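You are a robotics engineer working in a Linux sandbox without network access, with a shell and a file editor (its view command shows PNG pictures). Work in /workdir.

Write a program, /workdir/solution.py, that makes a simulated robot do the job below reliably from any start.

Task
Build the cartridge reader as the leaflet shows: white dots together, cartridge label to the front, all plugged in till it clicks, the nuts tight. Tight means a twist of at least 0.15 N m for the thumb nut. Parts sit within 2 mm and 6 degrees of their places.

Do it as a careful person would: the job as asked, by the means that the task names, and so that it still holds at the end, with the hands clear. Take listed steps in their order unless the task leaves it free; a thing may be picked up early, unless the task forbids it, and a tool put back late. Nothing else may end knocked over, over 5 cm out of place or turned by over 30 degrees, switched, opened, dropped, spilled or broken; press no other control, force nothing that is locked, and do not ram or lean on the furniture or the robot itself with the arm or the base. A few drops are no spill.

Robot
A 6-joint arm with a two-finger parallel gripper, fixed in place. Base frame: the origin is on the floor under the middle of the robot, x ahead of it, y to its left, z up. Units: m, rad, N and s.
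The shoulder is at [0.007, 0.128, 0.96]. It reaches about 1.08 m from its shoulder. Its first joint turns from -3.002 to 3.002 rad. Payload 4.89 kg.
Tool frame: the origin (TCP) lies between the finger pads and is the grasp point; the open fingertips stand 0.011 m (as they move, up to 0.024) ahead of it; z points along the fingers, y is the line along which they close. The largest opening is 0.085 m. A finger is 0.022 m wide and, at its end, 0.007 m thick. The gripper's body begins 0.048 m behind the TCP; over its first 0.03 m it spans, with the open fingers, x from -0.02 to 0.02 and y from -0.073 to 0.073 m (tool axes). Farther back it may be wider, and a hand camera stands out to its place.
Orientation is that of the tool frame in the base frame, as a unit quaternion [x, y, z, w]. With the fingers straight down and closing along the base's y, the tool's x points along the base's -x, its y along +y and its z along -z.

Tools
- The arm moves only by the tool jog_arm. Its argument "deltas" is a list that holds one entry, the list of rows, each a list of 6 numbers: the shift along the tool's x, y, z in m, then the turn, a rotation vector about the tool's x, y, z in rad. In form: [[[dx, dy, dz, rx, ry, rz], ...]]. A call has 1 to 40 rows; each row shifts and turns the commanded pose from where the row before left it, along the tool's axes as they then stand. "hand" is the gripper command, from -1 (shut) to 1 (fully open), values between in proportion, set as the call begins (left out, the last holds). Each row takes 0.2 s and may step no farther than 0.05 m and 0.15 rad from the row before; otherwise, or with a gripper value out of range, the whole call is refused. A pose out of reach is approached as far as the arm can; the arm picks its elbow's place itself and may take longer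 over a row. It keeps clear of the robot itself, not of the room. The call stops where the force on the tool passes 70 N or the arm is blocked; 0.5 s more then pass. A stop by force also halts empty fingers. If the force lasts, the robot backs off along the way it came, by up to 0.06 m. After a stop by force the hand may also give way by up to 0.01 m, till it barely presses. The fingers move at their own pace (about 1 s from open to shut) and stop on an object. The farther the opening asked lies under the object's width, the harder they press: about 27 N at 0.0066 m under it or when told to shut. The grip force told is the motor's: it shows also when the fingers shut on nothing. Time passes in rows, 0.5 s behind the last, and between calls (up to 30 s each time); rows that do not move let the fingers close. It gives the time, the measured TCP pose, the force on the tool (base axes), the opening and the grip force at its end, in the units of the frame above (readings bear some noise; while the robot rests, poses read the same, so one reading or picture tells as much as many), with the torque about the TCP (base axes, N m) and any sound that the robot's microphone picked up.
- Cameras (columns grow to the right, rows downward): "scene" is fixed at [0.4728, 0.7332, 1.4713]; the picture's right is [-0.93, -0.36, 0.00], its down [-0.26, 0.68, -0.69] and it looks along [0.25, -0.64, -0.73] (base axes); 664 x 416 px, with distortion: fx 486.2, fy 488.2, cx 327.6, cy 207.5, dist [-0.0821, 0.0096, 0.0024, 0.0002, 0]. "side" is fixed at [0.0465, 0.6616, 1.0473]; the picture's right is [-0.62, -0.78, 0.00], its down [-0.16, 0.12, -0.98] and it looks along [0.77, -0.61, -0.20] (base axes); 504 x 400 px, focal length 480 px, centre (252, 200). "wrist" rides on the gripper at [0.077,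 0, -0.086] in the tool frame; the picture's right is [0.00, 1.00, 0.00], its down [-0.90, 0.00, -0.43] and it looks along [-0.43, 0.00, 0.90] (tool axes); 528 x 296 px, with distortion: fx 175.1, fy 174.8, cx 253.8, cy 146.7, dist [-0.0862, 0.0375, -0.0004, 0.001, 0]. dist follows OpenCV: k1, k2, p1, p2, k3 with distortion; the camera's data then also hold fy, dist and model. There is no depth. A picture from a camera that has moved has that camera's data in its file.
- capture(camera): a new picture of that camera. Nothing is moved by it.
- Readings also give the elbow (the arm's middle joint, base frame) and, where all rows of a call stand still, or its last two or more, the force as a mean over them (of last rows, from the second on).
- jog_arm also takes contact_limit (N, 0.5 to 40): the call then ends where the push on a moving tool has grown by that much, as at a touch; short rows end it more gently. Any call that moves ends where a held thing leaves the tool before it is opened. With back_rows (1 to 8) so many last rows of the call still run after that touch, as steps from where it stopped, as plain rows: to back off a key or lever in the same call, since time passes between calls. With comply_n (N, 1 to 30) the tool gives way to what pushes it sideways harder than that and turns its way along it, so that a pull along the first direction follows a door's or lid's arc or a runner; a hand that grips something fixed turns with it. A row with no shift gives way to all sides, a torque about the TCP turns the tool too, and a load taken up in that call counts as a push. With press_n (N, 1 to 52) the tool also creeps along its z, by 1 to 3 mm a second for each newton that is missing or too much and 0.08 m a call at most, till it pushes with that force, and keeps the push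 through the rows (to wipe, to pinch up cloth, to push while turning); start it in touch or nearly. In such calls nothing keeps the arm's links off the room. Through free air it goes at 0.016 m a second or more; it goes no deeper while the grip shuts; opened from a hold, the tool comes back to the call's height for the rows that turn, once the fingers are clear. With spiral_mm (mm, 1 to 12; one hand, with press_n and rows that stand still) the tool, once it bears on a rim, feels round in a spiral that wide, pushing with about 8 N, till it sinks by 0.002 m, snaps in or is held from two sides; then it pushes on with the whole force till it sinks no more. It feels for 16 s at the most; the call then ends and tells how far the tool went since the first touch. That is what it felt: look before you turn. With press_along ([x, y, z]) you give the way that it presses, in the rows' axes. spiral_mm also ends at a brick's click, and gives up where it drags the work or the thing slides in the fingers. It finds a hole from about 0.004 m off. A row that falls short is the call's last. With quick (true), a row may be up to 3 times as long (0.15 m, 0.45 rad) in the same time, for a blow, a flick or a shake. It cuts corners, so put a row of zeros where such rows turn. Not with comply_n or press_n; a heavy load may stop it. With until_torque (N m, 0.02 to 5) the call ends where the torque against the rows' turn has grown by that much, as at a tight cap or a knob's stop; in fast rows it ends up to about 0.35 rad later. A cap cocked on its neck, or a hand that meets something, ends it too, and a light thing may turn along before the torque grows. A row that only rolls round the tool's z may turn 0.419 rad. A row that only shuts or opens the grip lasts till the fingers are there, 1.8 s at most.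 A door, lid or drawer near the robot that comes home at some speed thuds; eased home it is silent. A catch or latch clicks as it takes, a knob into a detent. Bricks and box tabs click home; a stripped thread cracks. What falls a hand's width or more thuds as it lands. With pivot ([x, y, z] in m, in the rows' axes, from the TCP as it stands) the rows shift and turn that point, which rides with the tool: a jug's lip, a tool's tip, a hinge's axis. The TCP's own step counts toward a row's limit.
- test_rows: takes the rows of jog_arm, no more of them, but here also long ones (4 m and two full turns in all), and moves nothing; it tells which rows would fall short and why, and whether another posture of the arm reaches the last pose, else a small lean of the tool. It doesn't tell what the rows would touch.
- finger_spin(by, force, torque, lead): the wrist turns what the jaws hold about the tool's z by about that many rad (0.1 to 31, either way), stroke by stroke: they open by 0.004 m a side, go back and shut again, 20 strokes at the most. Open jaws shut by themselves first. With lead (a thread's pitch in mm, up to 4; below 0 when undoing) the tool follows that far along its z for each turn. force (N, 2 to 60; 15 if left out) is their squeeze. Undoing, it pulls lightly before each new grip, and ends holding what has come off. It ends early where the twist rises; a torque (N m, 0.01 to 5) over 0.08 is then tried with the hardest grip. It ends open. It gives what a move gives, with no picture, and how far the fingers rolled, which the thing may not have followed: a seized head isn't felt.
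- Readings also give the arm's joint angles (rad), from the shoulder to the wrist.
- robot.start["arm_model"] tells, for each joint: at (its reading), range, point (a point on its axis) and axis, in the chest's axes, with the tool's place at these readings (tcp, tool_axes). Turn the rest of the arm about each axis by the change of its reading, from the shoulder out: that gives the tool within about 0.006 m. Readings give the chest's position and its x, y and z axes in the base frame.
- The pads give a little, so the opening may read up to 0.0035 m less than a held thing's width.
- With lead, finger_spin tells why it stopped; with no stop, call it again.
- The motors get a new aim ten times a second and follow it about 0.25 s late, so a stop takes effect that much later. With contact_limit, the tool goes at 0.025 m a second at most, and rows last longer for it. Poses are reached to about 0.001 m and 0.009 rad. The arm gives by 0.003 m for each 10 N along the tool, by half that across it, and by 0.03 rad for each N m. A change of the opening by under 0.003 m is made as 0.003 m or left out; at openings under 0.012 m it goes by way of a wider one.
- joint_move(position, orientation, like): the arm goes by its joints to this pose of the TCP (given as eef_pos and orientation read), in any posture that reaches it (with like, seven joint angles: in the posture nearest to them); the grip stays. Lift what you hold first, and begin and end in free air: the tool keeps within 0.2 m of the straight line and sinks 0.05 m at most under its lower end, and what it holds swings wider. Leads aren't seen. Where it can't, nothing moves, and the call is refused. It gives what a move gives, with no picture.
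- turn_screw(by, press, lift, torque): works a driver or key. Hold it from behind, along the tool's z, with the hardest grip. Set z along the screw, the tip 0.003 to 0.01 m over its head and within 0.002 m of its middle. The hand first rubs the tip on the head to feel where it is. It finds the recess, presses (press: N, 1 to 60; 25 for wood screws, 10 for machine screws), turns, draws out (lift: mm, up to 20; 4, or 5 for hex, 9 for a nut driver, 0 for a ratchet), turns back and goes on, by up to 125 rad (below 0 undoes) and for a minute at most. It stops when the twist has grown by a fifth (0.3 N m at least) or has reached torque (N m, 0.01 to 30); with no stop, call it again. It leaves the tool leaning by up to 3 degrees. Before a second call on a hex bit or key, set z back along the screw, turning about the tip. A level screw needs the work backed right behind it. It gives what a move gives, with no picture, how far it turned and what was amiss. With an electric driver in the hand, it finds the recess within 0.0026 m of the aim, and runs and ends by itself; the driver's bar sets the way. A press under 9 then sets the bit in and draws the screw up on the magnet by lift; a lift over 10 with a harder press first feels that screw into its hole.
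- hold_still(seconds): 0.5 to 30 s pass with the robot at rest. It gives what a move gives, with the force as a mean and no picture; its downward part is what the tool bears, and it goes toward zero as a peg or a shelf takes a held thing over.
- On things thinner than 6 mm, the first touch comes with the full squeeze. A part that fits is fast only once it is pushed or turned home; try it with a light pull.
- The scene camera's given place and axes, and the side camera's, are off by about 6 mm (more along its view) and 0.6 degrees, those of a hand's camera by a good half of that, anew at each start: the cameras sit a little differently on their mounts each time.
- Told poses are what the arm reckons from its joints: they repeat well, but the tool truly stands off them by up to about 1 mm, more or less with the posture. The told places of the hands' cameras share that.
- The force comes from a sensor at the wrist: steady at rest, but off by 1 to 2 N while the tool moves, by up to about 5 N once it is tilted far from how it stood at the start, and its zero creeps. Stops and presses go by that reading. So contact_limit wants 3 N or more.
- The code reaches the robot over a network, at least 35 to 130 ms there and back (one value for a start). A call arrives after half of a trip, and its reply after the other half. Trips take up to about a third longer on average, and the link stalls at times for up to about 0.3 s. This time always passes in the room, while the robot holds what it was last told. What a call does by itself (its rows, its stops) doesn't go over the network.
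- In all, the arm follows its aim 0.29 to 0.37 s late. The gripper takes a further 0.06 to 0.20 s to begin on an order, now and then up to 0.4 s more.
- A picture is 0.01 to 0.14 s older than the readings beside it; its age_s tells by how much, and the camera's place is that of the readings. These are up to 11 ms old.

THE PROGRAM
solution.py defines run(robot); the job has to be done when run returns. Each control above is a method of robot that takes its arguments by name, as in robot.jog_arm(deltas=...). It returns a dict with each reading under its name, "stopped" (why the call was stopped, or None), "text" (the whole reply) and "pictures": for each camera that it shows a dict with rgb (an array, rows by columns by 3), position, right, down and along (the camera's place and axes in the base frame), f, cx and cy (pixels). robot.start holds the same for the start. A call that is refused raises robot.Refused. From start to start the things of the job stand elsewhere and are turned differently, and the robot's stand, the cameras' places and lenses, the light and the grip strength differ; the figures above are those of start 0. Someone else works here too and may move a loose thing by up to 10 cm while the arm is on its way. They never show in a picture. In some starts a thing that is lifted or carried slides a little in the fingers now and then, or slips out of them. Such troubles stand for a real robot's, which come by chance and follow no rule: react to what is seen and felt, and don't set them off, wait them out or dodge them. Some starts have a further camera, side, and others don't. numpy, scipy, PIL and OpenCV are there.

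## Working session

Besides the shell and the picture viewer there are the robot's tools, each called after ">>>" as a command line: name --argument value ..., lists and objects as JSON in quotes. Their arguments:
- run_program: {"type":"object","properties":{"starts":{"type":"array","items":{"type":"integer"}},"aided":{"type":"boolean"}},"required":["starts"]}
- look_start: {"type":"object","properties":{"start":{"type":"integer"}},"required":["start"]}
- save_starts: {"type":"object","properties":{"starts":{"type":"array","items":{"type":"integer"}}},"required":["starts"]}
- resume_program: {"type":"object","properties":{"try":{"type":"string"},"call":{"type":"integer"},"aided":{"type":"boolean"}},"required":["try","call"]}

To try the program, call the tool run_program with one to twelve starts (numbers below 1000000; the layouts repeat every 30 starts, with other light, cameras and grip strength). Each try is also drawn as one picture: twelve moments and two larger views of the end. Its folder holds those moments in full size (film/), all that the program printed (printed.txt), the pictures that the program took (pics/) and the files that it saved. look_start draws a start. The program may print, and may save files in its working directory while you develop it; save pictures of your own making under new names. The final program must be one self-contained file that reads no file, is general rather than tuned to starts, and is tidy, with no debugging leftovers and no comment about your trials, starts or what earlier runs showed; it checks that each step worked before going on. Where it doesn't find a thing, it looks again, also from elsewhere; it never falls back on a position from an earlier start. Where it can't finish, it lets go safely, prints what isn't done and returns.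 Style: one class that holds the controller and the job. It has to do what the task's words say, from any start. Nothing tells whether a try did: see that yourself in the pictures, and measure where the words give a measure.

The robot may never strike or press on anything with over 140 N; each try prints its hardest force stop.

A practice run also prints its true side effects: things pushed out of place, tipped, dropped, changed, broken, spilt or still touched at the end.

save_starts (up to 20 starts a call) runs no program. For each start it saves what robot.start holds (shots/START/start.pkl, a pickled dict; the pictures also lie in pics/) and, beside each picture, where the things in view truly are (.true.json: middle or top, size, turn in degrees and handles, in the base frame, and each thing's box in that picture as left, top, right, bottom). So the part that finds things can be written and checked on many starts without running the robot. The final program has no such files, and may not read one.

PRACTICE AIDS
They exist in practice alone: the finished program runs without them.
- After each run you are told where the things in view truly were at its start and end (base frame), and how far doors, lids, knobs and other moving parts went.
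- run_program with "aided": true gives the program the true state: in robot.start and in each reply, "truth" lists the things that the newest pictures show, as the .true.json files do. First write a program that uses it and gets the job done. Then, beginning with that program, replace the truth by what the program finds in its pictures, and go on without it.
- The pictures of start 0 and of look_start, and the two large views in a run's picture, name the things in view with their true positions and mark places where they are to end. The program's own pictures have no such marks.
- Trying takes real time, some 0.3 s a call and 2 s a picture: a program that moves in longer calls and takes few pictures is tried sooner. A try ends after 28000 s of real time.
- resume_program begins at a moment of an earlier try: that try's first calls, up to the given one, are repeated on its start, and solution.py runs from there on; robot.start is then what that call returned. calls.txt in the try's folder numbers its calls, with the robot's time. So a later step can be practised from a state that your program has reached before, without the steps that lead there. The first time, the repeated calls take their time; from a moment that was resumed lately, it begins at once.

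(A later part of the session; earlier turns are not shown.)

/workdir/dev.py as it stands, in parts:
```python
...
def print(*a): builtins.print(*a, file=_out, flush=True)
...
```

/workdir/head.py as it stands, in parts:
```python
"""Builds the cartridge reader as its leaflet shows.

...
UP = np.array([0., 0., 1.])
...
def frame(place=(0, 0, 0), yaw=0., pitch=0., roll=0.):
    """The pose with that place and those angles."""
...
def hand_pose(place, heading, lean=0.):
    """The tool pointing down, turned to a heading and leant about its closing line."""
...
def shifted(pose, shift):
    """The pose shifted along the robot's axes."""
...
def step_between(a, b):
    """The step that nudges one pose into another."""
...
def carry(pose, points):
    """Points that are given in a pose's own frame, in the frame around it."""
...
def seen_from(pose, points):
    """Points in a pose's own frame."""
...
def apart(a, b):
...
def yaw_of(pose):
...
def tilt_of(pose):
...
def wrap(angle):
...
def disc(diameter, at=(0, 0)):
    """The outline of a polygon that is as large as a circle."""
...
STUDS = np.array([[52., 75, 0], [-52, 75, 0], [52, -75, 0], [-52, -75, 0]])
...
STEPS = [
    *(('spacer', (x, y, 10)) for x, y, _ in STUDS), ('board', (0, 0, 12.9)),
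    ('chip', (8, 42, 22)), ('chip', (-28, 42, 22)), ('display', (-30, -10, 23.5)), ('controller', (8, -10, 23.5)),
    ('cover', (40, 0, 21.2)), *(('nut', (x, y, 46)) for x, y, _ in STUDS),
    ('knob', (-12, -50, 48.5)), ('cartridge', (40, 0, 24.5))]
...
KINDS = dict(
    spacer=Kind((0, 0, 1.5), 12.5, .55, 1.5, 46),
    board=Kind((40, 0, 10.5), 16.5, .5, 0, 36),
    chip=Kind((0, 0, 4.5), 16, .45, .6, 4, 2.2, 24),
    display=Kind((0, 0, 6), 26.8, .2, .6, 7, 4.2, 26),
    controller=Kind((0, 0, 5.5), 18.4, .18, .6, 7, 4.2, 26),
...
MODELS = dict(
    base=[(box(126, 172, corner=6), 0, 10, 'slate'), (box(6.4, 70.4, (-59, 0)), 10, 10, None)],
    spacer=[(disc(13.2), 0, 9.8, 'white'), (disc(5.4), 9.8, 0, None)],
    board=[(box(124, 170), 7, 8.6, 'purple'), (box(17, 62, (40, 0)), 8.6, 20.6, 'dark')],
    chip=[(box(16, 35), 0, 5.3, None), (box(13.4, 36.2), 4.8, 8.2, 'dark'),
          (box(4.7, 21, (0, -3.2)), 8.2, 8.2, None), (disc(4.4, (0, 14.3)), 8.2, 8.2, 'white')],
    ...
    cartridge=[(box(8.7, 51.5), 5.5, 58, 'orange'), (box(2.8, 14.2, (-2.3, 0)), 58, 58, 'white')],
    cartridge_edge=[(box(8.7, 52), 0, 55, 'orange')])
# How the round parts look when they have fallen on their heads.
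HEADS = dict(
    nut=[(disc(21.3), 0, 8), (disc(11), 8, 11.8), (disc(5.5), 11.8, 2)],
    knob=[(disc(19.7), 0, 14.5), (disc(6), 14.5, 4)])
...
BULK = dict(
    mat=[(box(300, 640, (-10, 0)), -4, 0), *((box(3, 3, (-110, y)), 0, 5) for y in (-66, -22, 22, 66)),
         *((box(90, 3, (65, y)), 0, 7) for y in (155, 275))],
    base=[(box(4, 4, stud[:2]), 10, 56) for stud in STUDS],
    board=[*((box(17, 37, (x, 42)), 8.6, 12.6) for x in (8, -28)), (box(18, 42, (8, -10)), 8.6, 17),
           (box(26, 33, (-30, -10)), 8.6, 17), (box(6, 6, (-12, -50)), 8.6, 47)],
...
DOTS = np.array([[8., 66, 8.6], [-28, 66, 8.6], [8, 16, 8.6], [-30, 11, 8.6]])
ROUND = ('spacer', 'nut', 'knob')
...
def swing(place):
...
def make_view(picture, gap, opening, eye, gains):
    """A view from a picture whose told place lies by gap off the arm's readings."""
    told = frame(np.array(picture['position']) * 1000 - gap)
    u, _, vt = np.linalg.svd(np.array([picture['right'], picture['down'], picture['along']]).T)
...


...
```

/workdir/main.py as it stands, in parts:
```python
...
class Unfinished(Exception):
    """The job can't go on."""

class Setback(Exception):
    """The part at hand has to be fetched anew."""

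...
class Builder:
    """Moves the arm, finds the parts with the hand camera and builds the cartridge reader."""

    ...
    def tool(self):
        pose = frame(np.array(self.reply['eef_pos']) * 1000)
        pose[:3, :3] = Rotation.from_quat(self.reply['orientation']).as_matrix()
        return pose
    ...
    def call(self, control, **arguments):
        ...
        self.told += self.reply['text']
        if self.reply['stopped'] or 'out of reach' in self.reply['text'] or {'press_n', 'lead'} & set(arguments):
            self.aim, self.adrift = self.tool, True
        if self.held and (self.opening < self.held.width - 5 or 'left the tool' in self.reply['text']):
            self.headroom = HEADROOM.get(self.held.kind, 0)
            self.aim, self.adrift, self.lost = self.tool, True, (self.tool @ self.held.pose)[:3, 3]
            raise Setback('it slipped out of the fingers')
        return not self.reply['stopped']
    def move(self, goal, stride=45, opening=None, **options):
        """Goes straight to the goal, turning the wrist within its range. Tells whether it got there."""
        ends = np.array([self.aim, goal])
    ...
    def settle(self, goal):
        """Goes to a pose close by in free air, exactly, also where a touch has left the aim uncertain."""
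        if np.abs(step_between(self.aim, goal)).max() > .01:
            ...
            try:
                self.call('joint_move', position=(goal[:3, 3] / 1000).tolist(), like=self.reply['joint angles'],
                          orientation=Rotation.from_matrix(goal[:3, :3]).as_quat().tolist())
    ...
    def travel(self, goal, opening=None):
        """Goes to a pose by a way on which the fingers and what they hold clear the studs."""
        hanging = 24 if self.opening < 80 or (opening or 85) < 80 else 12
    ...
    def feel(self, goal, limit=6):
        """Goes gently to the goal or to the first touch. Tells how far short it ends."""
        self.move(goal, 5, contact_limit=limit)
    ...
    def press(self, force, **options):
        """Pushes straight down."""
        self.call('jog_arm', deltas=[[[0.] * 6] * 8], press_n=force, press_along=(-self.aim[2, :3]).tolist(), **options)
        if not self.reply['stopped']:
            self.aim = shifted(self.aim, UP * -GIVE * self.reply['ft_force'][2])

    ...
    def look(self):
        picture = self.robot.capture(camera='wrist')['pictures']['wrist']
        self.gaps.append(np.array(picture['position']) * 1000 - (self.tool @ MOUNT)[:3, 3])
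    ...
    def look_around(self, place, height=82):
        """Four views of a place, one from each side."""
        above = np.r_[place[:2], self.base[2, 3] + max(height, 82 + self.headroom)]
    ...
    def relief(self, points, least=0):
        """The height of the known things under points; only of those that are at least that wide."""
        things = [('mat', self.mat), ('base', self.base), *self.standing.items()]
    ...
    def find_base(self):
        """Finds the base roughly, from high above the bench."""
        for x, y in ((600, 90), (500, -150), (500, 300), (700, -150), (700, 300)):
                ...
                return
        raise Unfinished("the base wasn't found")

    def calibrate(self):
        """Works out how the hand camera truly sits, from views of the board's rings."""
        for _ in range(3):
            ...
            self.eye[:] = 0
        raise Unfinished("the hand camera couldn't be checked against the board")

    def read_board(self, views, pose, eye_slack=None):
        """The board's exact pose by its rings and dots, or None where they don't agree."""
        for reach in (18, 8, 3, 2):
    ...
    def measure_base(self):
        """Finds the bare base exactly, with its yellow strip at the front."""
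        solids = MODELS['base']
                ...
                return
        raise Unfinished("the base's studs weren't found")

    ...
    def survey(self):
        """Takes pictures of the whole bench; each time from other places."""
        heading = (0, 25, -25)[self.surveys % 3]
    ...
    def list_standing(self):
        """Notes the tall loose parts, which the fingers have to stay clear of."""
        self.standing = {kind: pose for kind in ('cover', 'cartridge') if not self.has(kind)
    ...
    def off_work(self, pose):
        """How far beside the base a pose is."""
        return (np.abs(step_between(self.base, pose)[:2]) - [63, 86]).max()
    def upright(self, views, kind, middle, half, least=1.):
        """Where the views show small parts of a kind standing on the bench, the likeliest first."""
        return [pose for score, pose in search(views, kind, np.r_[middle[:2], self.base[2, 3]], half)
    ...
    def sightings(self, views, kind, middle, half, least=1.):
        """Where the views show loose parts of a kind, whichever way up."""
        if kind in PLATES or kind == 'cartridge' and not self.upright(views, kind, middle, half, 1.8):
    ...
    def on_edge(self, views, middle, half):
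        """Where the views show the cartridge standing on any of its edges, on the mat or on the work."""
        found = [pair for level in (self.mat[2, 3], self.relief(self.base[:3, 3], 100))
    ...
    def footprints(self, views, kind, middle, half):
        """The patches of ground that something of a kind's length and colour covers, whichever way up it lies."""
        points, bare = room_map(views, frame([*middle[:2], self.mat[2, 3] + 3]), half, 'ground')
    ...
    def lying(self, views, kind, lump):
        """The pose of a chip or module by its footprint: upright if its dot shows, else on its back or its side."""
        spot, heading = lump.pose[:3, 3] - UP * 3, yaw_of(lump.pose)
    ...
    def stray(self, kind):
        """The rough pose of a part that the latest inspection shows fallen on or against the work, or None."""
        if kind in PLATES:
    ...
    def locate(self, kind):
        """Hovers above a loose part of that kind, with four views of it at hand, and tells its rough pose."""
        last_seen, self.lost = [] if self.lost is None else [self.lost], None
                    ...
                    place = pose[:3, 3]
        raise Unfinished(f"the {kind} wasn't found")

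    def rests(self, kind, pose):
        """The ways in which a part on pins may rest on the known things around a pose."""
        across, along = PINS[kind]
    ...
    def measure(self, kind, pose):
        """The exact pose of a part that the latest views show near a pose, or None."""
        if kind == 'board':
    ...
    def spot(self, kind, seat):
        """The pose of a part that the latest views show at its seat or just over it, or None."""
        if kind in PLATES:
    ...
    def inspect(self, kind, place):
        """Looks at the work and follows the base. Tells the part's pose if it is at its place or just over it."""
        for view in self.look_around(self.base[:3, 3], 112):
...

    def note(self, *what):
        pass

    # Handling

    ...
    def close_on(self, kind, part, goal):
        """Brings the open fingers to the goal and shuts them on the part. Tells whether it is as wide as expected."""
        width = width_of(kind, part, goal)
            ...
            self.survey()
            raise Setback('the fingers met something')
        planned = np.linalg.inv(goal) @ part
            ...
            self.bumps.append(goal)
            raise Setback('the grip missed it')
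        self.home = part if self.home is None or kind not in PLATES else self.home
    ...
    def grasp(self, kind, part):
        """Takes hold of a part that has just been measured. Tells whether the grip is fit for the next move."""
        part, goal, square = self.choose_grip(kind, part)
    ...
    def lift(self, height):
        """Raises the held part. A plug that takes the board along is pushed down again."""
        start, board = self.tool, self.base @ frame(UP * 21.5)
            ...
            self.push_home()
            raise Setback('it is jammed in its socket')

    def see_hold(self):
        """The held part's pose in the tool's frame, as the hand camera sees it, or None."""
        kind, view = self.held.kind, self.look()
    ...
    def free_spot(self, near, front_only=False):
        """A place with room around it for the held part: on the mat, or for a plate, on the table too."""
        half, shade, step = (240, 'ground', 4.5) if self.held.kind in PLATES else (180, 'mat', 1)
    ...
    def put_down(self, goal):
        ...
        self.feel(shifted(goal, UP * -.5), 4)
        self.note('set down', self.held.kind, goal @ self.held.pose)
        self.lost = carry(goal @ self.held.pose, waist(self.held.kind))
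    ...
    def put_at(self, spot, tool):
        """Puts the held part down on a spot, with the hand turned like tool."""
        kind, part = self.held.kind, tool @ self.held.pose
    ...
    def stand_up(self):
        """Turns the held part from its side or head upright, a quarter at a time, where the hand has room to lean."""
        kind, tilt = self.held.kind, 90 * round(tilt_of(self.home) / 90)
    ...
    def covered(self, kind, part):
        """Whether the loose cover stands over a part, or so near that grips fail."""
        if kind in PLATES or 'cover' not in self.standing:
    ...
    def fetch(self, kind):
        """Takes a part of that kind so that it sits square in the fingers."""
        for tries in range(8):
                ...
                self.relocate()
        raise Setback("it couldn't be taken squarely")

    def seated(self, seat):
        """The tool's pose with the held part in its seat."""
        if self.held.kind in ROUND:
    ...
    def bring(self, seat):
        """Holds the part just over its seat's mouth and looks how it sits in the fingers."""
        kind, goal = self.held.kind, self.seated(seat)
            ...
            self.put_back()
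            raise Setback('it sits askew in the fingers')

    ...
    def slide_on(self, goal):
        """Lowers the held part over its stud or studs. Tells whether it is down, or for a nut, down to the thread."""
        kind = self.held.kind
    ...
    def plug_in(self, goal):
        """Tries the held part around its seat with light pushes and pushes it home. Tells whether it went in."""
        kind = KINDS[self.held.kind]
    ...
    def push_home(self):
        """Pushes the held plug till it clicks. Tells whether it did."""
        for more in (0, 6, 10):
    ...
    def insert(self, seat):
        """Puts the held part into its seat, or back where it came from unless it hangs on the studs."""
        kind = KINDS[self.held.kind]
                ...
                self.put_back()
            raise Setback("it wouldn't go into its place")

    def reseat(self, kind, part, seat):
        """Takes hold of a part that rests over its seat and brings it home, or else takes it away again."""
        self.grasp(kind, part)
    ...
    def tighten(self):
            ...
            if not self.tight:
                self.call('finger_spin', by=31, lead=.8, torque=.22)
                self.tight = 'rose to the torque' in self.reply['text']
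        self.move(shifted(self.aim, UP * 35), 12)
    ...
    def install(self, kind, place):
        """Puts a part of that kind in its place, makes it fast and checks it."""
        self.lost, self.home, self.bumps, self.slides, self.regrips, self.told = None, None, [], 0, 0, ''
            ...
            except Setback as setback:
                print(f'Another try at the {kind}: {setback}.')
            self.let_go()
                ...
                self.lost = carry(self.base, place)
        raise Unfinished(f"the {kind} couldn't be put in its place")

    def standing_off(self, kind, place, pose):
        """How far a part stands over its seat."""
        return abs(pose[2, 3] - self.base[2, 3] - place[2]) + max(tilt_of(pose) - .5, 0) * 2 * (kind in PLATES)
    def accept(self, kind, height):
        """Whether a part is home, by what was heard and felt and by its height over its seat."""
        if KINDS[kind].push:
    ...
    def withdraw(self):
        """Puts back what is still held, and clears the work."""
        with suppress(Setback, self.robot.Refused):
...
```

```bash
cd /workdir; cat > job.py <<'E'

class Unfinished(Exception):
    """The job can't go on."""


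class Setback(Exception):
    """The part at hand has to be fetched anew."""


class Builder:
    """Moves the arm, finds the parts with the hand camera and builds the cartridge reader."""

    def __init__(self, robot):
        self.robot, self.reply = robot, robot.start
        # The commanded pose, whether a touch has left it uncertain, and the part in the fingers.
        self.aim, self.adrift, self.held = self.tool, True, None
        # The hand camera's corrections: of its pose and lens, of its colours, and of its told place.
        self.eye, self.gains, self.gaps = np.zeros(9), np.ones(3, np.float32), []
        # The latest four views, those of the work as last accepted, and those of the whole bench.
        self.views, self.record, self.overview, self.surveys = [], [], [], 0
        # What stands where, the sightings that were followed up, and the steps that are done.
        self.base, self.mat, self.standing, self.struck_off, self.done = None, None, {}, [], []
        self.headroom = 0
        self.begin_step()

    def begin_step(self):
        # Where the part was taken and where it was last known to be, and the grips that failed.
        self.home, self.lost, self.bumps = None, None, []
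        # What the robot has told and heard, and how often the part has slid or was gripped again in its seat.
        self.told, self.tight, self.slides, self.regrips = '', False, 0, 0

    def note(self, *what):
        pass

    # The arm

    @property
    def tool(self):
        pose = frame(np.array(self.reply['eef_pos']) * 1000)
        pose[:3, :3] = Rotation.from_quat(self.reply['orientation']).as_matrix()
        return pose

    @property
    def opening(self):
        return self.reply['width'] * 1000

    @property
    def push(self):
        return self.reply['ft_force'][2]

    def height_over(self, goal):
        return self.tool[2, 3] - goal[2, 3]

    def call(self, control, **arguments):
        """Runs one of the robot's controls and watches the held part. Tells whether the call ran to its end."""
        self.reply = getattr(self.robot, control)(**arguments)
        self.told += self.reply['text']
        if self.reply['stopped'] or 'out of reach' in self.reply['text'] or {'press_n', 'lead'} & set(arguments):
            self.aim, self.adrift = self.tool, True
        if self.held and (self.opening < self.held.width - 5 or 'left the tool' in self.reply['text']):
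            self.headroom = HEADROOM.get(self.held.kind, 0)
            self.aim, self.adrift, self.lost = self.tool, True, (self.tool @ self.held.pose)[:3, 3]
            raise Setback('it slipped out of the fingers')
        return not self.reply['stopped']

    def move(self, goal, stride=45, opening=None, **options):
        """Goes straight to the goal, turning the wrist within its range. Tells whether it got there."""
        ends = np.array([self.aim, goal])
        headings = [swing(pose[:3, 3]) + twist(pose) for pose in ends]
        leans = Rotation.from_matrix([(pose @ hand_pose(0, turn).T)[:3, :3] for turn, pose in zip(headings, ends)])
        way, lean = np.linalg.norm(ends[1, :3, 3] - ends[0, :3, 3]), np.degrees((leans[0].inv() * leans[1]).magnitude())
        rolls_only = way + lean + 180 - tilt_of(goal) < 1e-4
        count = int(max(way / stride, (np.ptp(headings) + lean) / (23 if rolls_only else 8))) + 1
        poses = []
        for along in np.linspace(0, 1, count + 1):
            pose = frame([1 - along, along] @ ends[:, :3, 3])
            pose[:3, :3] = Slerp([0, 1], leans)(along).as_matrix()
            poses.append(pose @ hand_pose(0, np.interp(along, [0, 1], headings)))
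        units = np.repeat([1e-3, np.pi / 180], 3)
        rows = [(step_between(a, b) * units).round(7).tolist() for a, b in zip(poses, poses[1:])] + [[0.] * 6]
        if opening is not None:
            options['hand'] = opening / 42.5 - 1
        self.aim = goal
        return all(self.call('jog_arm', deltas=[rows[k:k + 38]], **options) for k in range(0, len(rows), 38))

    def settle(self, goal):
        """Goes to a pose close by in free air, exactly, also where a touch has left the aim uncertain."""
        if np.abs(step_between(self.aim, goal)).max() > .01:
            self.move(goal)
        if self.adrift or np.abs(step_between(goal, self.tool)).max() > 1.2:
            self.adrift = False
            try:
                self.call('joint_move', position=(goal[:3, 3] / 1000).tolist(), like=self.reply['joint angles'],
                          orientation=Rotation.from_matrix(goal[:3, :3]).as_quat().tolist())
            except self.robot.Refused:
                self.adrift = True

    def travel(self, goal, opening=None):
        """Goes to a pose by a way on which the fingers and what they hold clear the studs."""
        hanging = 24 if self.opening < 80 or (opening or 85) < 80 else 12
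        for pose in (self.aim, goal) if self.held else ():
            hanging = max(hanging, pose[2, 3] - body(self.held.kind, pose @ self.held.pose)[:, 2].min())
        level = (BENCH if self.base is None else self.base[2, 3]) + 70 + hanging + self.headroom
        if apart(self.aim, goal) > 3 or abs(wrap(yaw_of(goal) - yaw_of(self.aim))) > 5:
            if self.aim[2, 3] < level - .1:
                self.move(shifted(self.aim, UP * (level - self.aim[2, 3])), 30)
            self.move(shifted(goal, UP * max(level - goal[2, 3], 0)), opening=opening)
        elif opening is not None:
            self.move(goal, opening=opening)
        self.settle(goal)

    def feel(self, goal, limit=6):
        """Goes gently to the goal or to the first touch. Tells how far short it ends."""
        self.move(goal, 5, contact_limit=limit)
        self.adrift = True
        return np.linalg.norm(self.tool[:3, 3] - goal[:3, 3])

    def press(self, force, **options):
        """Pushes straight down."""
        down = (-self.aim[2, :3]).tolist()
        if self.call('jog_arm', deltas=[[[0.] * 6] * 8], press_n=force, press_along=down, **options):
            self.aim = shifted(self.aim, UP * -GIVE * self.push)

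    def set_opening(self, opening):
        self.call('jog_arm', deltas=[[[0.] * 6]], hand=min(opening, 85) / 42.5 - 1)

    def let_go(self):
        """Eases off, never so far that it pulls, opens a little and draws the fingers back along their length."""
        if self.held:
            held, self.held = self.held, None
            while self.push > 6 and self.height_over(self.aim) > 1:
                self.move(shifted(self.aim, UP * .6 * GIVE * self.push))
            self.set_opening(max(self.opening, held.width) + (14 if held.kind in PLATES else 7))
            self.move(self.aim @ frame(UP * -35), 12)

    # Looking, and finding the work

    def look(self):
        picture = self.robot.capture(camera='wrist')['pictures']['wrist']
        self.gaps.append(np.array(picture['position']) * 1000 - (self.tool @ MOUNT)[:3, 3])
        return make_view(picture, np.mean(self.gaps, 0), self.opening, self.eye, self.gains)

    def look_from(self, pose):
        """A view with open fingers from a pose, or from as near to it as the arm reaches."""
        while overreach(pose) > 0:
            pose = shifted(pose, -5 * pose[:3, 3] * [1, 1, 0] / np.hypot(*pose[:2, 3]))
        self.travel(pose, None if self.opening > 80 else 85)
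        return self.look()

    def look_around(self, place, height=82):
        """Four views of a place, one from each side."""
        above = np.r_[place[:2], self.base[2, 3] + max(height, 82 + self.headroom)]
        turns = [-135, -45, 45, 135][::-1 if twist(self.aim) > 0 else 1]
        self.views = [self.look_from(hand_pose(above, swing(above) + turn)) for turn in turns]
        return self.views

    def look_at_work(self):
        return self.look_around(self.base[:3, 3], 112)

    def survey(self):
        """Takes pictures of the whole bench; each time from other places."""
        heading, ahead = (0, 25, -25)[self.surveys % 3], 20 * (self.surveys % 2)
        stations = [(x + ahead, y * side, 0) for x, side in ((-160, 1), (-10, -1)) for y in (280, 0, -280)]
        camera = hand_pose(UP * 156, heading) @ frame((-77, 0, 0))
        self.overview = [self.look_from(self.base @ frame(station) @ camera) for station in stations]
        self.surveys, self.struck_off = self.surveys + 1, []
        self.list_standing()

    def list_standing(self):
        """Notes the tall loose parts, which the fingers have to stay clear of."""
        loose = [kind for kind in ('cover', 'cartridge') if kind not in dict(self.done)]
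        self.standing = {kind: pose for kind in loose
                         for pose in self.sightings(self.overview, kind, self.base[:3, 3], (220, 460))[:1]}

    def relief(self, points, least=0):
        """The height of the known things under points; only of those that are at least that wide."""
        things = [('mat', self.mat), ('base', self.base), *self.standing.items()]
        things += [(kind, self.base @ frame(place)) for kind, place in self.done]
        height = np.full(points.shape[:-1], self.mat[2, 3] - 4)
        for kind, pose in things:
            local = seen_from(pose, points)[..., :2]
            for outline, low, high, *_ in MODELS.get(kind, []) + BULK.get(kind, []):
                under = ((local > outline.min(0) - 1.2) & (local < outline.max(0) + 1.2)).all(-1)
                if np.ptp(outline, axis=0).min() >= least:
                    height = np.where(under, np.maximum(height, pose[2, 3] + max(low, high)), height)
        return height

    def off_work(self, pose):
        """How far beside the base a pose is."""
        return (np.abs(step_between(self.base, pose)[:2]) - [63, 86]).max()

    def find_base(self):
        """Finds the base roughly, from high above the bench."""
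        for x, y in ((600, 90), (500, -150), (500, 300), (700, -150), (700, 300)):
            view = self.look_from(hand_pose([x, y, BENCH + 356], 0, -8))
            if min(view.shades['mat'].mean(), view.shades['table'].mean()) < .01:
                continue
            self.gains = self.gains * colour_balance(view)
            for score, pose in search([self.look()], 'base', np.array([x + 130., y, BENCH]), (280, 330))[:1]:
                if score > .65:
                    self.base = frame(pose[:3, 3], wrap(2 * yaw_of(pose)) / 2)
                    return
        raise Unfinished("the base wasn't found")

    def calibrate(self):
        """Works out how the hand camera truly sits, from views of the board's rings."""
        stances = (-60, 40, -30, 107), (0, 10, 0, 150), (60, 40, -30, 107), (90, 15, 0, 87)
        for _ in range(3):
            rough = self.locate('board')
            place, views = np.r_[rough[:2, 3], BENCH + 9], list(self.views)
            for turn, angle, lean, height in stances:
                pose = hand_pose(place + UP * height, swing(place) + turn, lean)
                camera = (pose @ MOUNT)[:3, 3] - place
                back = frame(yaw=yaw_of(pose))[:3, 0] * camera[2] * np.tan(np.radians(angle))
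                views.append(self.look_from(shifted(pose, -back - camera * [1, 1, 0])))
            if self.read_board(views, rough, np.repeat([5, .5, 1], 3)) is not None:
                return
            self.eye[:] = 0
        raise Unfinished("the hand camera couldn't be checked against the board")

    def read_board(self, views, pose, eye_slack=None):
        """The board's exact pose by its rings and dots, or None where they don't agree."""
        for reach in (18, 8, 3, 2):
            marks = [mark for view in (views[:4] if reach > 8 else views) for mark in board_marks(view, pose, reach)]
            if len(marks) < 6:
                return None
            pose, self.eye[:], miss = adjust(marks, pose, np.full(6, 10), eye_slack)
        dots = sum(point[0] in DOTS[:, 0] for _, point, _ in marks)
        purple = shade_plans(views, ['purple'], pose @ frame(UP * 8.6), (55, 80), 4.).mean()
        return pose if miss < .5 and len(marks) >= 3 * len(views) and dots >= 4 and purple > .2 else None

    def measure_base(self):
        """Finds the bare base exactly, with its yellow strip at the front."""
        for _ in range(3):
            views = self.look_at_work()
            ways = [pose @ frame(yaw=turn) for _, pose in search(views, 'base', self.base[:3, 3], (40, 40))[:1]
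                    for turn in (0, 180)]
            strips = [shade_plans(views, ['brass'], pose @ frame((-59, 0, 10)), (8, 30), 1.).mean() for pose in ways]
            if max(strips, default=0) < .2:
                self.find_base()
                continue
            start = ways[np.argmax(strips)]
            self.base = refine(views, MODELS['base'], start, (5, 5, 5, 0, 0, 3), (3, 2, 1, 1, .5, 0, 0))
            if self.track_studs([]):
                self.mat = self.base
                return
        raise Unfinished("the base's studs weren't found")

    def track_studs(self, things):
        """Follows the base by its studs, with these spacers on them. Tells whether they agree."""
        base, found = self.base, []
        for _ in range(2):
            base = refine(self.views, MODELS['base'], base, (5, 5, 0, 0, 0, 3), (3, 2, 1, .5))
        for stud in STUDS:
            spaced = any(np.allclose(place[:2], stud[:2]) for _, place in things)
            solids = [(disc(13.2), 10, 19.8), (disc(4), 19.8, 55)] if spaced else [(disc(4), 10, 55)]
            found.append(refine(self.views, solids, base @ frame(stud), (2, 2, 0, 0, 0, 0))[:3, 3])
        best = least_squares(lambda x: (carry(base @ frame((*x[:2], 0), x[2]), STUDS) - found).ravel(), np.zeros(3))
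        agreed = np.abs(best.fun).max() < 1.2
        self.note('track', 'base', step_between(self.base, base @ frame((*best.x[:2], 0), best.x[2]))[[0, 1, 5]].round(2), np.abs(best.fun).max().round(2))
        if agreed:
            self.base = base @ frame((*best.x[:2], 0), best.x[2])
        return agreed

    def track_base(self, things):
        """Follows the base with these things on it: by the uppermost plate if that is down, else by its studs."""
        plates = [(kind, place) for kind, place in things if kind in PLATES]
        if not plates:
            self.track_studs(things)
            return
        kind, place = plates[-1]
        pose, highest = self.measure(kind, self.base @ frame(place)), place[2] + (22 if kind == 'board' else 10)
        if pose is not None and pose[2, 3] < self.base[2, 3] + highest and tilt_of(pose) < 6:
            self.note('track', 'base', kind, step_between(self.base @ frame(place), pose).round(2))
            self.base = frame([*carry(pose, np.negative(place))[:2], self.base[2, 3]], yaw_of(pose))

    # Finding the parts

    def upright(self, views, kind, middle, half, least=1.):
        """Where the views show small parts of a kind standing on the bench, the likeliest first."""
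        return [pose for score, pose in search(views, kind, np.r_[middle[:2], self.base[2, 3]], half)
                if score > KINDS[kind].score * least and self.off_work(pose) > 0]

    def sightings(self, views, kind, middle, half, least=1.):
        """Where the views show loose parts of a kind, whichever way up."""
        if kind in PLATES or kind == 'cartridge' and not self.upright(views, kind, middle, half, 1.8):
            score, pose = search_outline(views, kind, np.r_[middle[:2], self.base[2, 3]], half)
            if score > (KINDS[kind].score if kind in PLATES else .8):
                return [pose]
        found = [] if kind in PLATES else self.upright(views, kind, middle, half, least)
        if kind in PINS and not found:
            return [self.lying(views, kind, lump) for lump in self.footprints(views, kind, middle, max(half))]
        return self.on_edge(views, middle, half) if kind == 'cartridge' and not found else found

    def on_edge(self, views, middle, half):
        """Where the views show the cartridge standing on any of its edges, on the mat or on the work."""
        found = [pair for level in (self.base[2, 3], self.relief(self.base[:3, 3], 100))
                 for pair in search(views, 'cartridge_edge', np.r_[middle[:2], level], half, False)]
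        score, pose = max(found, key=lambda pair: pair[0], default=(0, self.base))
        self.note('edge', 'cartridge', pose, str(round(score, 2)))
        face = carry(pose, [[(0, y, z) for y in (-12, 0, 12) for z in (15, 25, 35)]])
        sides = [seen_from(pose, view.told[:3, 3])[0] for view in views]
        label = [sample(view, view.rgb[..., 1] - view.rgb[..., 0], face).mean() for view in views]
        return [pose @ frame(yaw=180 * (np.cov(sides, label)[0, 1] > 0))] if score > .3 else []

    def footprints(self, views, kind, middle, half):
        """The patches of ground that something of a kind's length and colour covers, whichever way up it lies."""
        points, bare = room_map(views, [*middle[:2], self.mat[2, 3] + 3], half, 'ground')
        colour, size = next(solid[3] for solid in MODELS[kind] if solid[3]), size_of(kind)
        found = [lump for lump in lumps(points, (bare == 0) & (self.relief(points) < self.mat[2, 3] + 8))
                 if -9 < lump.length - size[1] < 8 and lump.width < size[0] + (8 if kind in PINS else 48)]
        for lump in found:
            lump.colour = share(views, colour, lump.points)
        return sorted((lump for lump in found if lump.colour.mean() > .15), key=lambda lump: -lump.colour.mean())

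    def lying(self, views, kind, lump):
        """The pose of a chip or module by its footprint: upright if its dot shows, else on its back or its side."""
        spot, heading = lump.pose[:3, 3] - UP * 3, yaw_of(lump.pose)
        for turn in (0, 180):
            pose = read_dot(views, kind, frame(spot, heading + turn), (3, 3, 1, 0, 0, 6))
            if pose is not None:
                return pose
        coloured = 4 * lump.colour.sum() / np.prod(size_of(kind)[:2])
        top = np.average(seen_from(lump.pose, lump.points)[:, 0], weights=lump.colour)
        self.note('lump', kind, lump.pose, round(lump.width), round(lump.length), str(round(coloured, 2)), top)
        return laid(kind, spot, heading + 180 * (top > 0), 180 if coloured > .62 else 90)

    def stray(self, kind):
        """The rough pose of a part that the latest inspection shows fallen on or against the work, or None."""
        if kind in PLATES:
            return None
        top, size = self.relief(self.base[:3, 3], 100), np.sort(size_of(kind))
        seats = [self.base @ frame(place) for name, place in STEPS if name == kind and kind in ROUND]
        maps = [room_map(self.views, [*self.base[:2, 3], top + rise], 130, 'same') for rise in range(6, 27, 2)]
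        layers = [list(lumps(points, same == 0)) for points, same in maps]
        for lump in layers[1] if kind == 'cartridge' else ():
            if lump.length > 30 and lump.width < 26 and self.off_work(lump.pose) < 25:
                return frame([*lump.pose[:2, 3], self.base[2, 3] + 6], yaw_of(lump.pose))
        found = [lump for layer in layers for lump in layer if self.off_work(lump.pose) < 0
                 and .7 * size[2] < lump.length < size[2] + 14 and 12 * len(lump.points) > size[0] * size[2]
                 and all(apart(lump.pose, seat) > 7 for seat in seats)]
        if not found and kind not in ROUND:
            top, beside = self.mat[2, 3], self.footprints(self.views, kind, self.base[:3, 3], 140)
            found = [lump for lump in beside if self.off_work(lump.pose) < 22]
        for lump in layers[3] if kind in PINS and not found else ():
            if len(lump.points) > 35 and -10 < self.off_work(lump.pose) < 25:
                return frame([*lump.pose[:2, 3], top + size[2] / 2], yaw_of(self.base), 0, 80) @ frame(-waist(kind))
        if not found:
            return None
        pose = max(found, key=lambda lump: len(lump.points)).pose
        spot = np.r_[pose[:2, 3], max(top, pose[2, 3] - 10)]
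        return laid(kind, spot, yaw_of(pose) + 90, 90) if kind == 'cartridge' else frame(spot, yaw_of(pose))

    def close_in(self, kind, place, least):
        """Follows a sighting till the hand hovers above the part. Tells its rough pose, or None."""
        for _ in range(3):
            found = self.sightings(self.look_around(place), kind, place, (120, 120), least)
            if not found:
                break
            pose = min(found, key=lambda pose: apart(pose, frame(place)))
            if apart(pose, frame(place)) < 20:
                return pose
            place = pose[:3, 3]
        return None

    def locate(self, kind):
        """Hovers above a loose part of that kind, with four views of it at hand, and tells its rough pose."""
        lost, self.lost = self.lost, None
        for surveys, least in enumerate((1, 1, .7, .5)):
            if surveys:
                self.survey()
            places = [] if lost is None else [self.base[:3, 3] if surveys else lost]
            for pose in self.sightings(self.overview, kind, carry(self.base, [-10, 0, 0]), (220, 460), least):
                if kind in PLATES or all(name != kind or apart(pose, other) > 8 for name, other in self.struck_off):
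                    places.append(pose[:3, 3])
            for place in places:
                self.struck_off.append((kind, frame(place)))
                pose = self.close_in(kind, place, least)
                if pose is not None:
                    self.struck_off.append((kind, pose))
                    return pose
        raise Unfinished(f"the {kind} wasn't found")

    def rests(self, kind, pose):
        """The ways in which a part on pins may rest on the known things around a pose."""
        across, along = PINS[kind]
        feet = np.array([(x, y, 0 if abs(x) == across else 3.5)
                         for x in np.linspace(-across, across, 7) for y in np.linspace(-along, along, 21)])
        level, planes, poses = frame(pose[:3, 3], yaw_of(pose)), np.c_[np.ones(len(feet)), feet[:, :2]], []
        for shift in ((0, 0, 0), (3.5, 0, 0), (-3.5, 0, 0), (0, 3.5, 0), (0, -3.5, 0)):
            ground = self.relief(carry(level, feet + shift)) - feet[:, 2]
            height, *slopes = linprog([1, 0, 0], -planes, -ground, bounds=(None, None)).x
            pitch, roll = np.degrees(np.arctan(slopes)) * [-1, 1]
            rest = frame([*pose[:2, 3], height], yaw_of(pose), pitch, roll)
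            if all(np.abs(step_between(other, rest)).max() > 2 for other in poses):
                poses.append(rest)
        return poses

    def measure(self, kind, pose):
        """The exact pose of a part that the latest views show near a pose, or None."""
        if kind == 'board':
            return self.read_board(self.views, pose)
        if kind == 'cover':
            return read_rim(self.views, kind, pose, np.full(6, 5))
        if tilt_of(pose) > 45:
            return pose
        solids, turn = MODELS[kind], 0 if kind in ROUND else 6
        pose = frame([*pose[:2, 3], self.relief(pose[:3, 3], 100)], yaw_of(pose))
        patches = patches_of(self.views, solids, pose)

        def best(starts, slack=(3, 3, 3, 15, 15, turn), model=solids):
            return min((fit(patches, model, start, slack) for start in starts), key=lambda result: result.misfit)

        if kind in PINS:
            starts = [shifted(rest, -8 * rest[:3, 2] * [1, 1, 0]) for rest in self.rests(kind, pose)]
            return best(starts, (3, 3, .2, 0, 0, turn)).pose
        starts = [shifted(pose, UP * rise) for rise in ((0, 4, 8, 12) if pose[2, 3] > self.mat[2, 3] + 1 else (0,))]
        leaning = [pose @ frame(UP * 9, yaw, 25) @ frame(UP * -9) for yaw in range(0, 360, 90) if kind == 'spacer']
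        free = best(starts + leaning)
        self.note('free', kind, free.pose)
        if kind in ROUND:
            middle = carry(pose, UP * KINDS[kind].width / 2)
            lying = best([tipped(kind, middle, yaw, 90) for yaw in range(0, 180, 45)])
            head = best(starts, model=HEADS.get(kind, solids))
            if lying.misfit < 1.1 * min(free.misfit, head.misfit):
                return lying.pose
            if head.misfit < .88 * free.misfit:
                return frame(carry(head.pose, UP * solids[0][2]), 0, 180)
        uneven = np.ptp(self.relief(lattice(pose, 12, 3))) > 1
        if tilt_of(free.pose) > (7 if uneven else 18):
            return free.pose
        top = UP * solids[-1][1]
        return best([frame(carry(free.pose, top) - top, yaw_of(free.pose))], (3, 3, 1, 0, 0, turn)).pose

    # Taking and putting down

    def failures_at(self, part):
        return sum(apart(bump, part) < 30 for bump in self.bumps)

    def opening_for(self, part, width):
        """How far the fingers open for a part; wider where grips have failed."""
        return min(width + (10, 30, 20)[self.failures_at(part) % 3], 85)

    def clutter_around(self, kind, part):
        """The places near a part where something else covers the ground."""
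        points, bare = room_map(self.views, part[:3, 3], 50, 'ground')
        own = np.abs(seen_from(part, points)[..., :2]) < np.abs(MODELS[kind][0][0]).max(0) + 5
        clutter = points[(morphed(bare, cv2.MORPH_CLOSE, 3) == 0) & ~own.all(-1)]
        if tilt_of(part) > 45:
            return clutter[np.linalg.norm(clutter - carry(part, waist(kind)), axis=1) > size_of(kind).max() * .7 + 3]
        return clutter

    def choose_grip(self, kind, part):
        """The grip with most room for the fingers: the part's pose, the tool's, and whether the grip is a plain one."""
        clutter, options = self.clutter_around(kind, part), []
        for pose, tips in grips(kind, part, yaw_of(self.mat)):
            width = width_of(kind, pose, tips)
            tip, odd = tip_ahead(width), width != size_of(kind)[int(tilt_of(part) > 45)]
            farthest = width_of(kind, pose, tips @ frame(yaw=90)) / 2 + 2 if kind in PINS or width > 50 else 8
            offsets = [offset for offset in (0, 4, -4, 8, -8, 13, -13, 18, -18) if abs(offset) <= farthest]
            for offset, lean in product(offsets, (0, 14, -14, 28, -28) if kind in PINS else (0,)):
                tool = within_reach(tips @ frame((offset, 0, 0), 0, lean) @ frame(UP * -tip), tip)
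                sweep = finger_sweep(tool, width, self.opening_for(part, width))
                if kind in PLATES:
                    rise = max(0, KINDS[kind].tips[2] - seen_from(part, sweep)[:, 2].min())
                else:
                    rise = max(0, (self.relief(sweep) + 1.2 - sweep[:, 2]).max())
                low = sweep[sweep[:, 2] < sweep[:, 2].min() + 10]
                gap = np.linalg.norm(low[:, None, :2] - clutter[:, :2], axis=-1).min(initial=6)
                bumped = sum(apart(tool, bump) < 3 and abs(wrap(2 * (yaw_of(tool) - yaw_of(bump)))) < 50
                             for bump in self.bumps)
                plain = np.allclose(tool @ frame(UP * tip), tips) and rise < 1.5 and not odd
                cost = 1.5 * rise + 2 * (not plain) + 2 * odd + (abs(offset) + abs(lean)) / 10 - gap / 2 + 4 * bumped
                options.append((cost + abs(twist(tool)) / 100, pose, shifted(tool, UP * rise), plain))
        return min(options, key=lambda option: option[0])[1:]

    def close_on(self, kind, part, goal):
        """Brings the open fingers to the goal and shuts them on the part. Tells whether it is as wide as expected."""
        width, above = width_of(kind, part, goal), max(self.base[2, 3] + 94 + self.headroom - goal[2, 3], 30)
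        self.travel(goal @ frame(UP * -above), self.opening_for(part, width))
        self.lost = part[:3, 3]
        if self.feel(goal) > 3:
            self.bumps.append(goal)
            self.move(self.aim @ frame(UP * -20))
            self.survey()
            raise Setback('the fingers met something')
        planned = np.linalg.inv(goal) @ part
        reached = step_between(planned, np.linalg.inv(self.tool) @ part)
        self.set_opening(0)
        self.note('gripped', kind, part, round(self.opening, 1), round(width, 1), step_between(part @ hand_pose(KINDS[kind].tips + UP * tip_ahead(width), 90), goal).round(0))
        expected = abs(self.opening - width) < 3
        self.held = SimpleNamespace(kind=kind, width=width if expected else self.opening, seen=None,
                                    pose=planned @ frame((0, *reached[1:3])))
        if self.opening < 6 or np.abs(self.opening - size_of(kind)).min() > 3.5:
            self.bumps.append(goal)
            raise Setback('the grip missed it')
        if self.home is None or kind not in PLATES:
            self.home = part
        self.lost, self.headroom = None, 0
        return expected

    def grasp(self, kind, part):
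        """Takes hold of a part that has just been measured. Tells whether the grip is fit for the next move."""
        part, goal, plain = self.choose_grip(kind, part)
        expected = self.close_on(kind, part, goal)
        if kind in PLATES or tilt_of(part) > 45 or not expected:
            return expected
        self.held.seen = self.see_hold()
        off = np.full(6, np.inf) if self.held.seen is None else step_between(self.held.pose, self.held.seen)
        self.note('first', kind, off[:2].round(1), plain)
        return plain and abs(off[0]) < .9 and abs(off[1]) < 2 and abs(self.opening - self.held.width) < 1.5

    def see_hold(self):
        """The held part's pose in the tool's frame, as the hand camera sees it, or None."""
        kind, view = self.held.kind, self.look()
        pose = view.tool @ self.held.pose
        if kind in PLATES:
            pose = read_rim([view], kind, pose, np.array([.5, 3, 3, 3, 2 if kind == 'board' else .5, .5]), 8)
            marks = board_marks(view, pose, 3) if kind == 'board' and pose is not None else []
            if marks:
                pose = adjust(marks, pose, np.array([.3, 1, .5, 1, .5, .5]))[0]
        elif kind in PINS:
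            pose = read_dot([view], kind, pose, (5, 5, 0, 0, 0, 0))
        else:
            pose = refine([view], MODELS[kind], pose, (0, 2, 0, 0, 0, 0))
        return None if pose is None else np.linalg.inv(view.tool) @ pose

    def lift(self, height):
        """Raises the held part. A plug that takes the board along is pushed down again."""
        kind, start = self.held.kind, self.tool
        seats = [self.base @ frame(place) for name, place in STEPS if name == kind and KINDS[kind].push]
        before = self.look() if any(apart(start @ self.held.pose, seat) < 8 for seat in seats) else None
        self.move(shifted(start, UP * height), 8)
        if before and came_along(before, self.look(), self.base @ frame(UP * 21.5)):
            self.feel(start)
            self.push_home()
            raise Setback('it is jammed in its socket')

    def free_spot(self, near, front_only=False):
        """A place with room around it for the held part: on the mat, or for a plate, on the table too."""
        half, shade, step = (240, 'ground', 4.5) if self.held.kind in PLATES else (180, 'mat', 1)
        points, bare = room_map(self.views, [*near[:2], self.mat[2, 3]], half, shade)
        points[..., 2] = self.relief(points)
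        bare[np.abs(points[..., 2] - self.mat[2, 3]) > step] = 0
        room = cv2.distanceTransform(np.pad(bare, 1), cv2.DIST_L2, 5)[1:-1, 1:-1] * 2
        worth = np.minimum(room, 36 + HEADROOM.get(self.held.kind, 0)) - np.linalg.norm(points - near, axis=-1) / 25
        worth -= np.maximum(np.hypot(points[..., 0] - 60, points[..., 1]) - 860, 0) / 2
        if front_only:
            worth -= np.maximum(seen_from(self.mat, points)[..., 0] + 125, 0) / 2
        return points[np.unravel_index(worth.argmax(), worth.shape)]

    def put_down(self, goal):
        """Sets the held part down gently, with the tool at the goal."""
        self.travel(shifted(goal, UP * 12))
        self.feel(shifted(goal, UP * -.5), 4)
        self.note('set down', self.held.kind, goal @ self.held.pose)
        self.lost = carry(goal @ self.held.pose, waist(self.held.kind))
        self.let_go()

    def put_back(self):
        self.put_down(self.home @ np.linalg.inv(self.held.pose))

    def put_at(self, spot, tool):
        """Puts the held part down on a spot, with the hand turned like tool."""
        kind, part = self.held.kind, tool @ self.held.pose
        middle = carry(part, RIMS[kind][1] if kind in PLATES else waist(kind))
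        lowest = np.r_[body(kind, part), finger_sweep(tool, self.opening, self.opening)][:, 2].min()
        self.put_down(shifted(tool, spot - [*middle[:2], lowest]))

    def relocate(self, lay_over=False):
        """Puts the held part on a free, flat place; if asked so askew that it lies down, with its front up."""
        kind, held, spot = self.held.kind, self.held.pose, self.free_spot(self.tool[:3, 3])
        if lay_over:
            tool = hand_pose(spot, swing(spot) + 90, 30) @ frame(roll=np.copysign(20, held[1, 0]))
        elif tilt_of(self.home) > 45:
            tool = hand_pose(spot, swing(spot))
        elif kind in ROUND:
            tool = hand_pose(spot, swing(spot), np.clip(np.degrees(np.arctan2(held[0, 2], -held[2, 2])), -15, 15))
        else:
            tool = frame(spot, yaw_of(self.aim @ held)) @ np.linalg.inv(held)
        self.put_at(spot, tool)

    def stand_up(self):
        """Turns the held part from its side or head upright, a quarter at a time, where the hand has room to lean."""
        kind, fallen = self.held.kind, 90 * round(tilt_of(self.home) / 90)
        near = carry(self.mat, [-125, 200, 0])
        self.travel(hand_pose(near + [70, 0, 140], swing(near)))
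        self.views = [self.look()]
        spot = self.free_spot(near, True)
        heading = swing(spot) + (150 if swing(spot) > 0 else -150)
        self.put_at(spot, tipped(kind, spot, heading, fallen) @ np.linalg.inv(self.held.pose))
        for tilt in range(fallen, 0, -90):
            part, width = laid(kind, spot, heading, tilt), size_of(kind)[1]
            turn = 90 if kind == 'cartridge' else 70 if tilt == 90 else 80 if kind in ROUND else 93
            beyond = 5 * (kind == 'display' and tilt > 90)
            aside = 4 * (kind in ROUND and tilt == 90) + 2 * (kind in PINS)
            tips = hand_pose(carry(part, waist(kind)), heading, 60 - turn - beyond) @ frame((aside, 0, 3))
            goal = tips @ frame(UP * -tip_ahead(width))
            rise = max(spot[2] + 1 - finger_sweep(goal, width, width)[:, 2].min(), 0)
            self.close_on(kind, part, shifted(goal, UP * rise))
            self.lift(30)
            self.put_at(spot, hand_pose(spot, heading, 60 + beyond))

    def pluck(self, kind, rough):
        """Moves a part that has fallen awkwardly to the open mat, unless it turns out to lie free."""
        self.lost, views = rough[:3, 3], self.look_around(rough[:3, 3])
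        self.note('stray', kind, rough)
        if kind not in PINS or self.off_work(rough) < 0 or not self.sightings(views, kind, self.lost, (45, 45)):
            self.grasp(kind, self.measure(kind, rough) if kind in ROUND else rough)
            self.lift(15)
            self.relocate(lay_over=kind not in ROUND and rough[2, size_of(kind).argmax()] > .7)

    def covered(self, kind, part):
        """Whether the loose cover stands over a part, or so near that grips fail."""
        if kind in PLATES or 'cover' not in self.standing:
            return False
        half, middle = RIMS['cover']
        outside = np.abs(seen_from(self.standing['cover'], body(kind, part)) - middle) - half
        return outside[:, :2].max(1).min() < 10 * self.failures_at(part)

    def uncover(self, part):
        """Puts the loose cover aside."""
        self.home = None
        self.fetch('cover')
        self.relocate()
        self.survey()
        self.lost = part[:3, 3]

    def fetch(self, kind):
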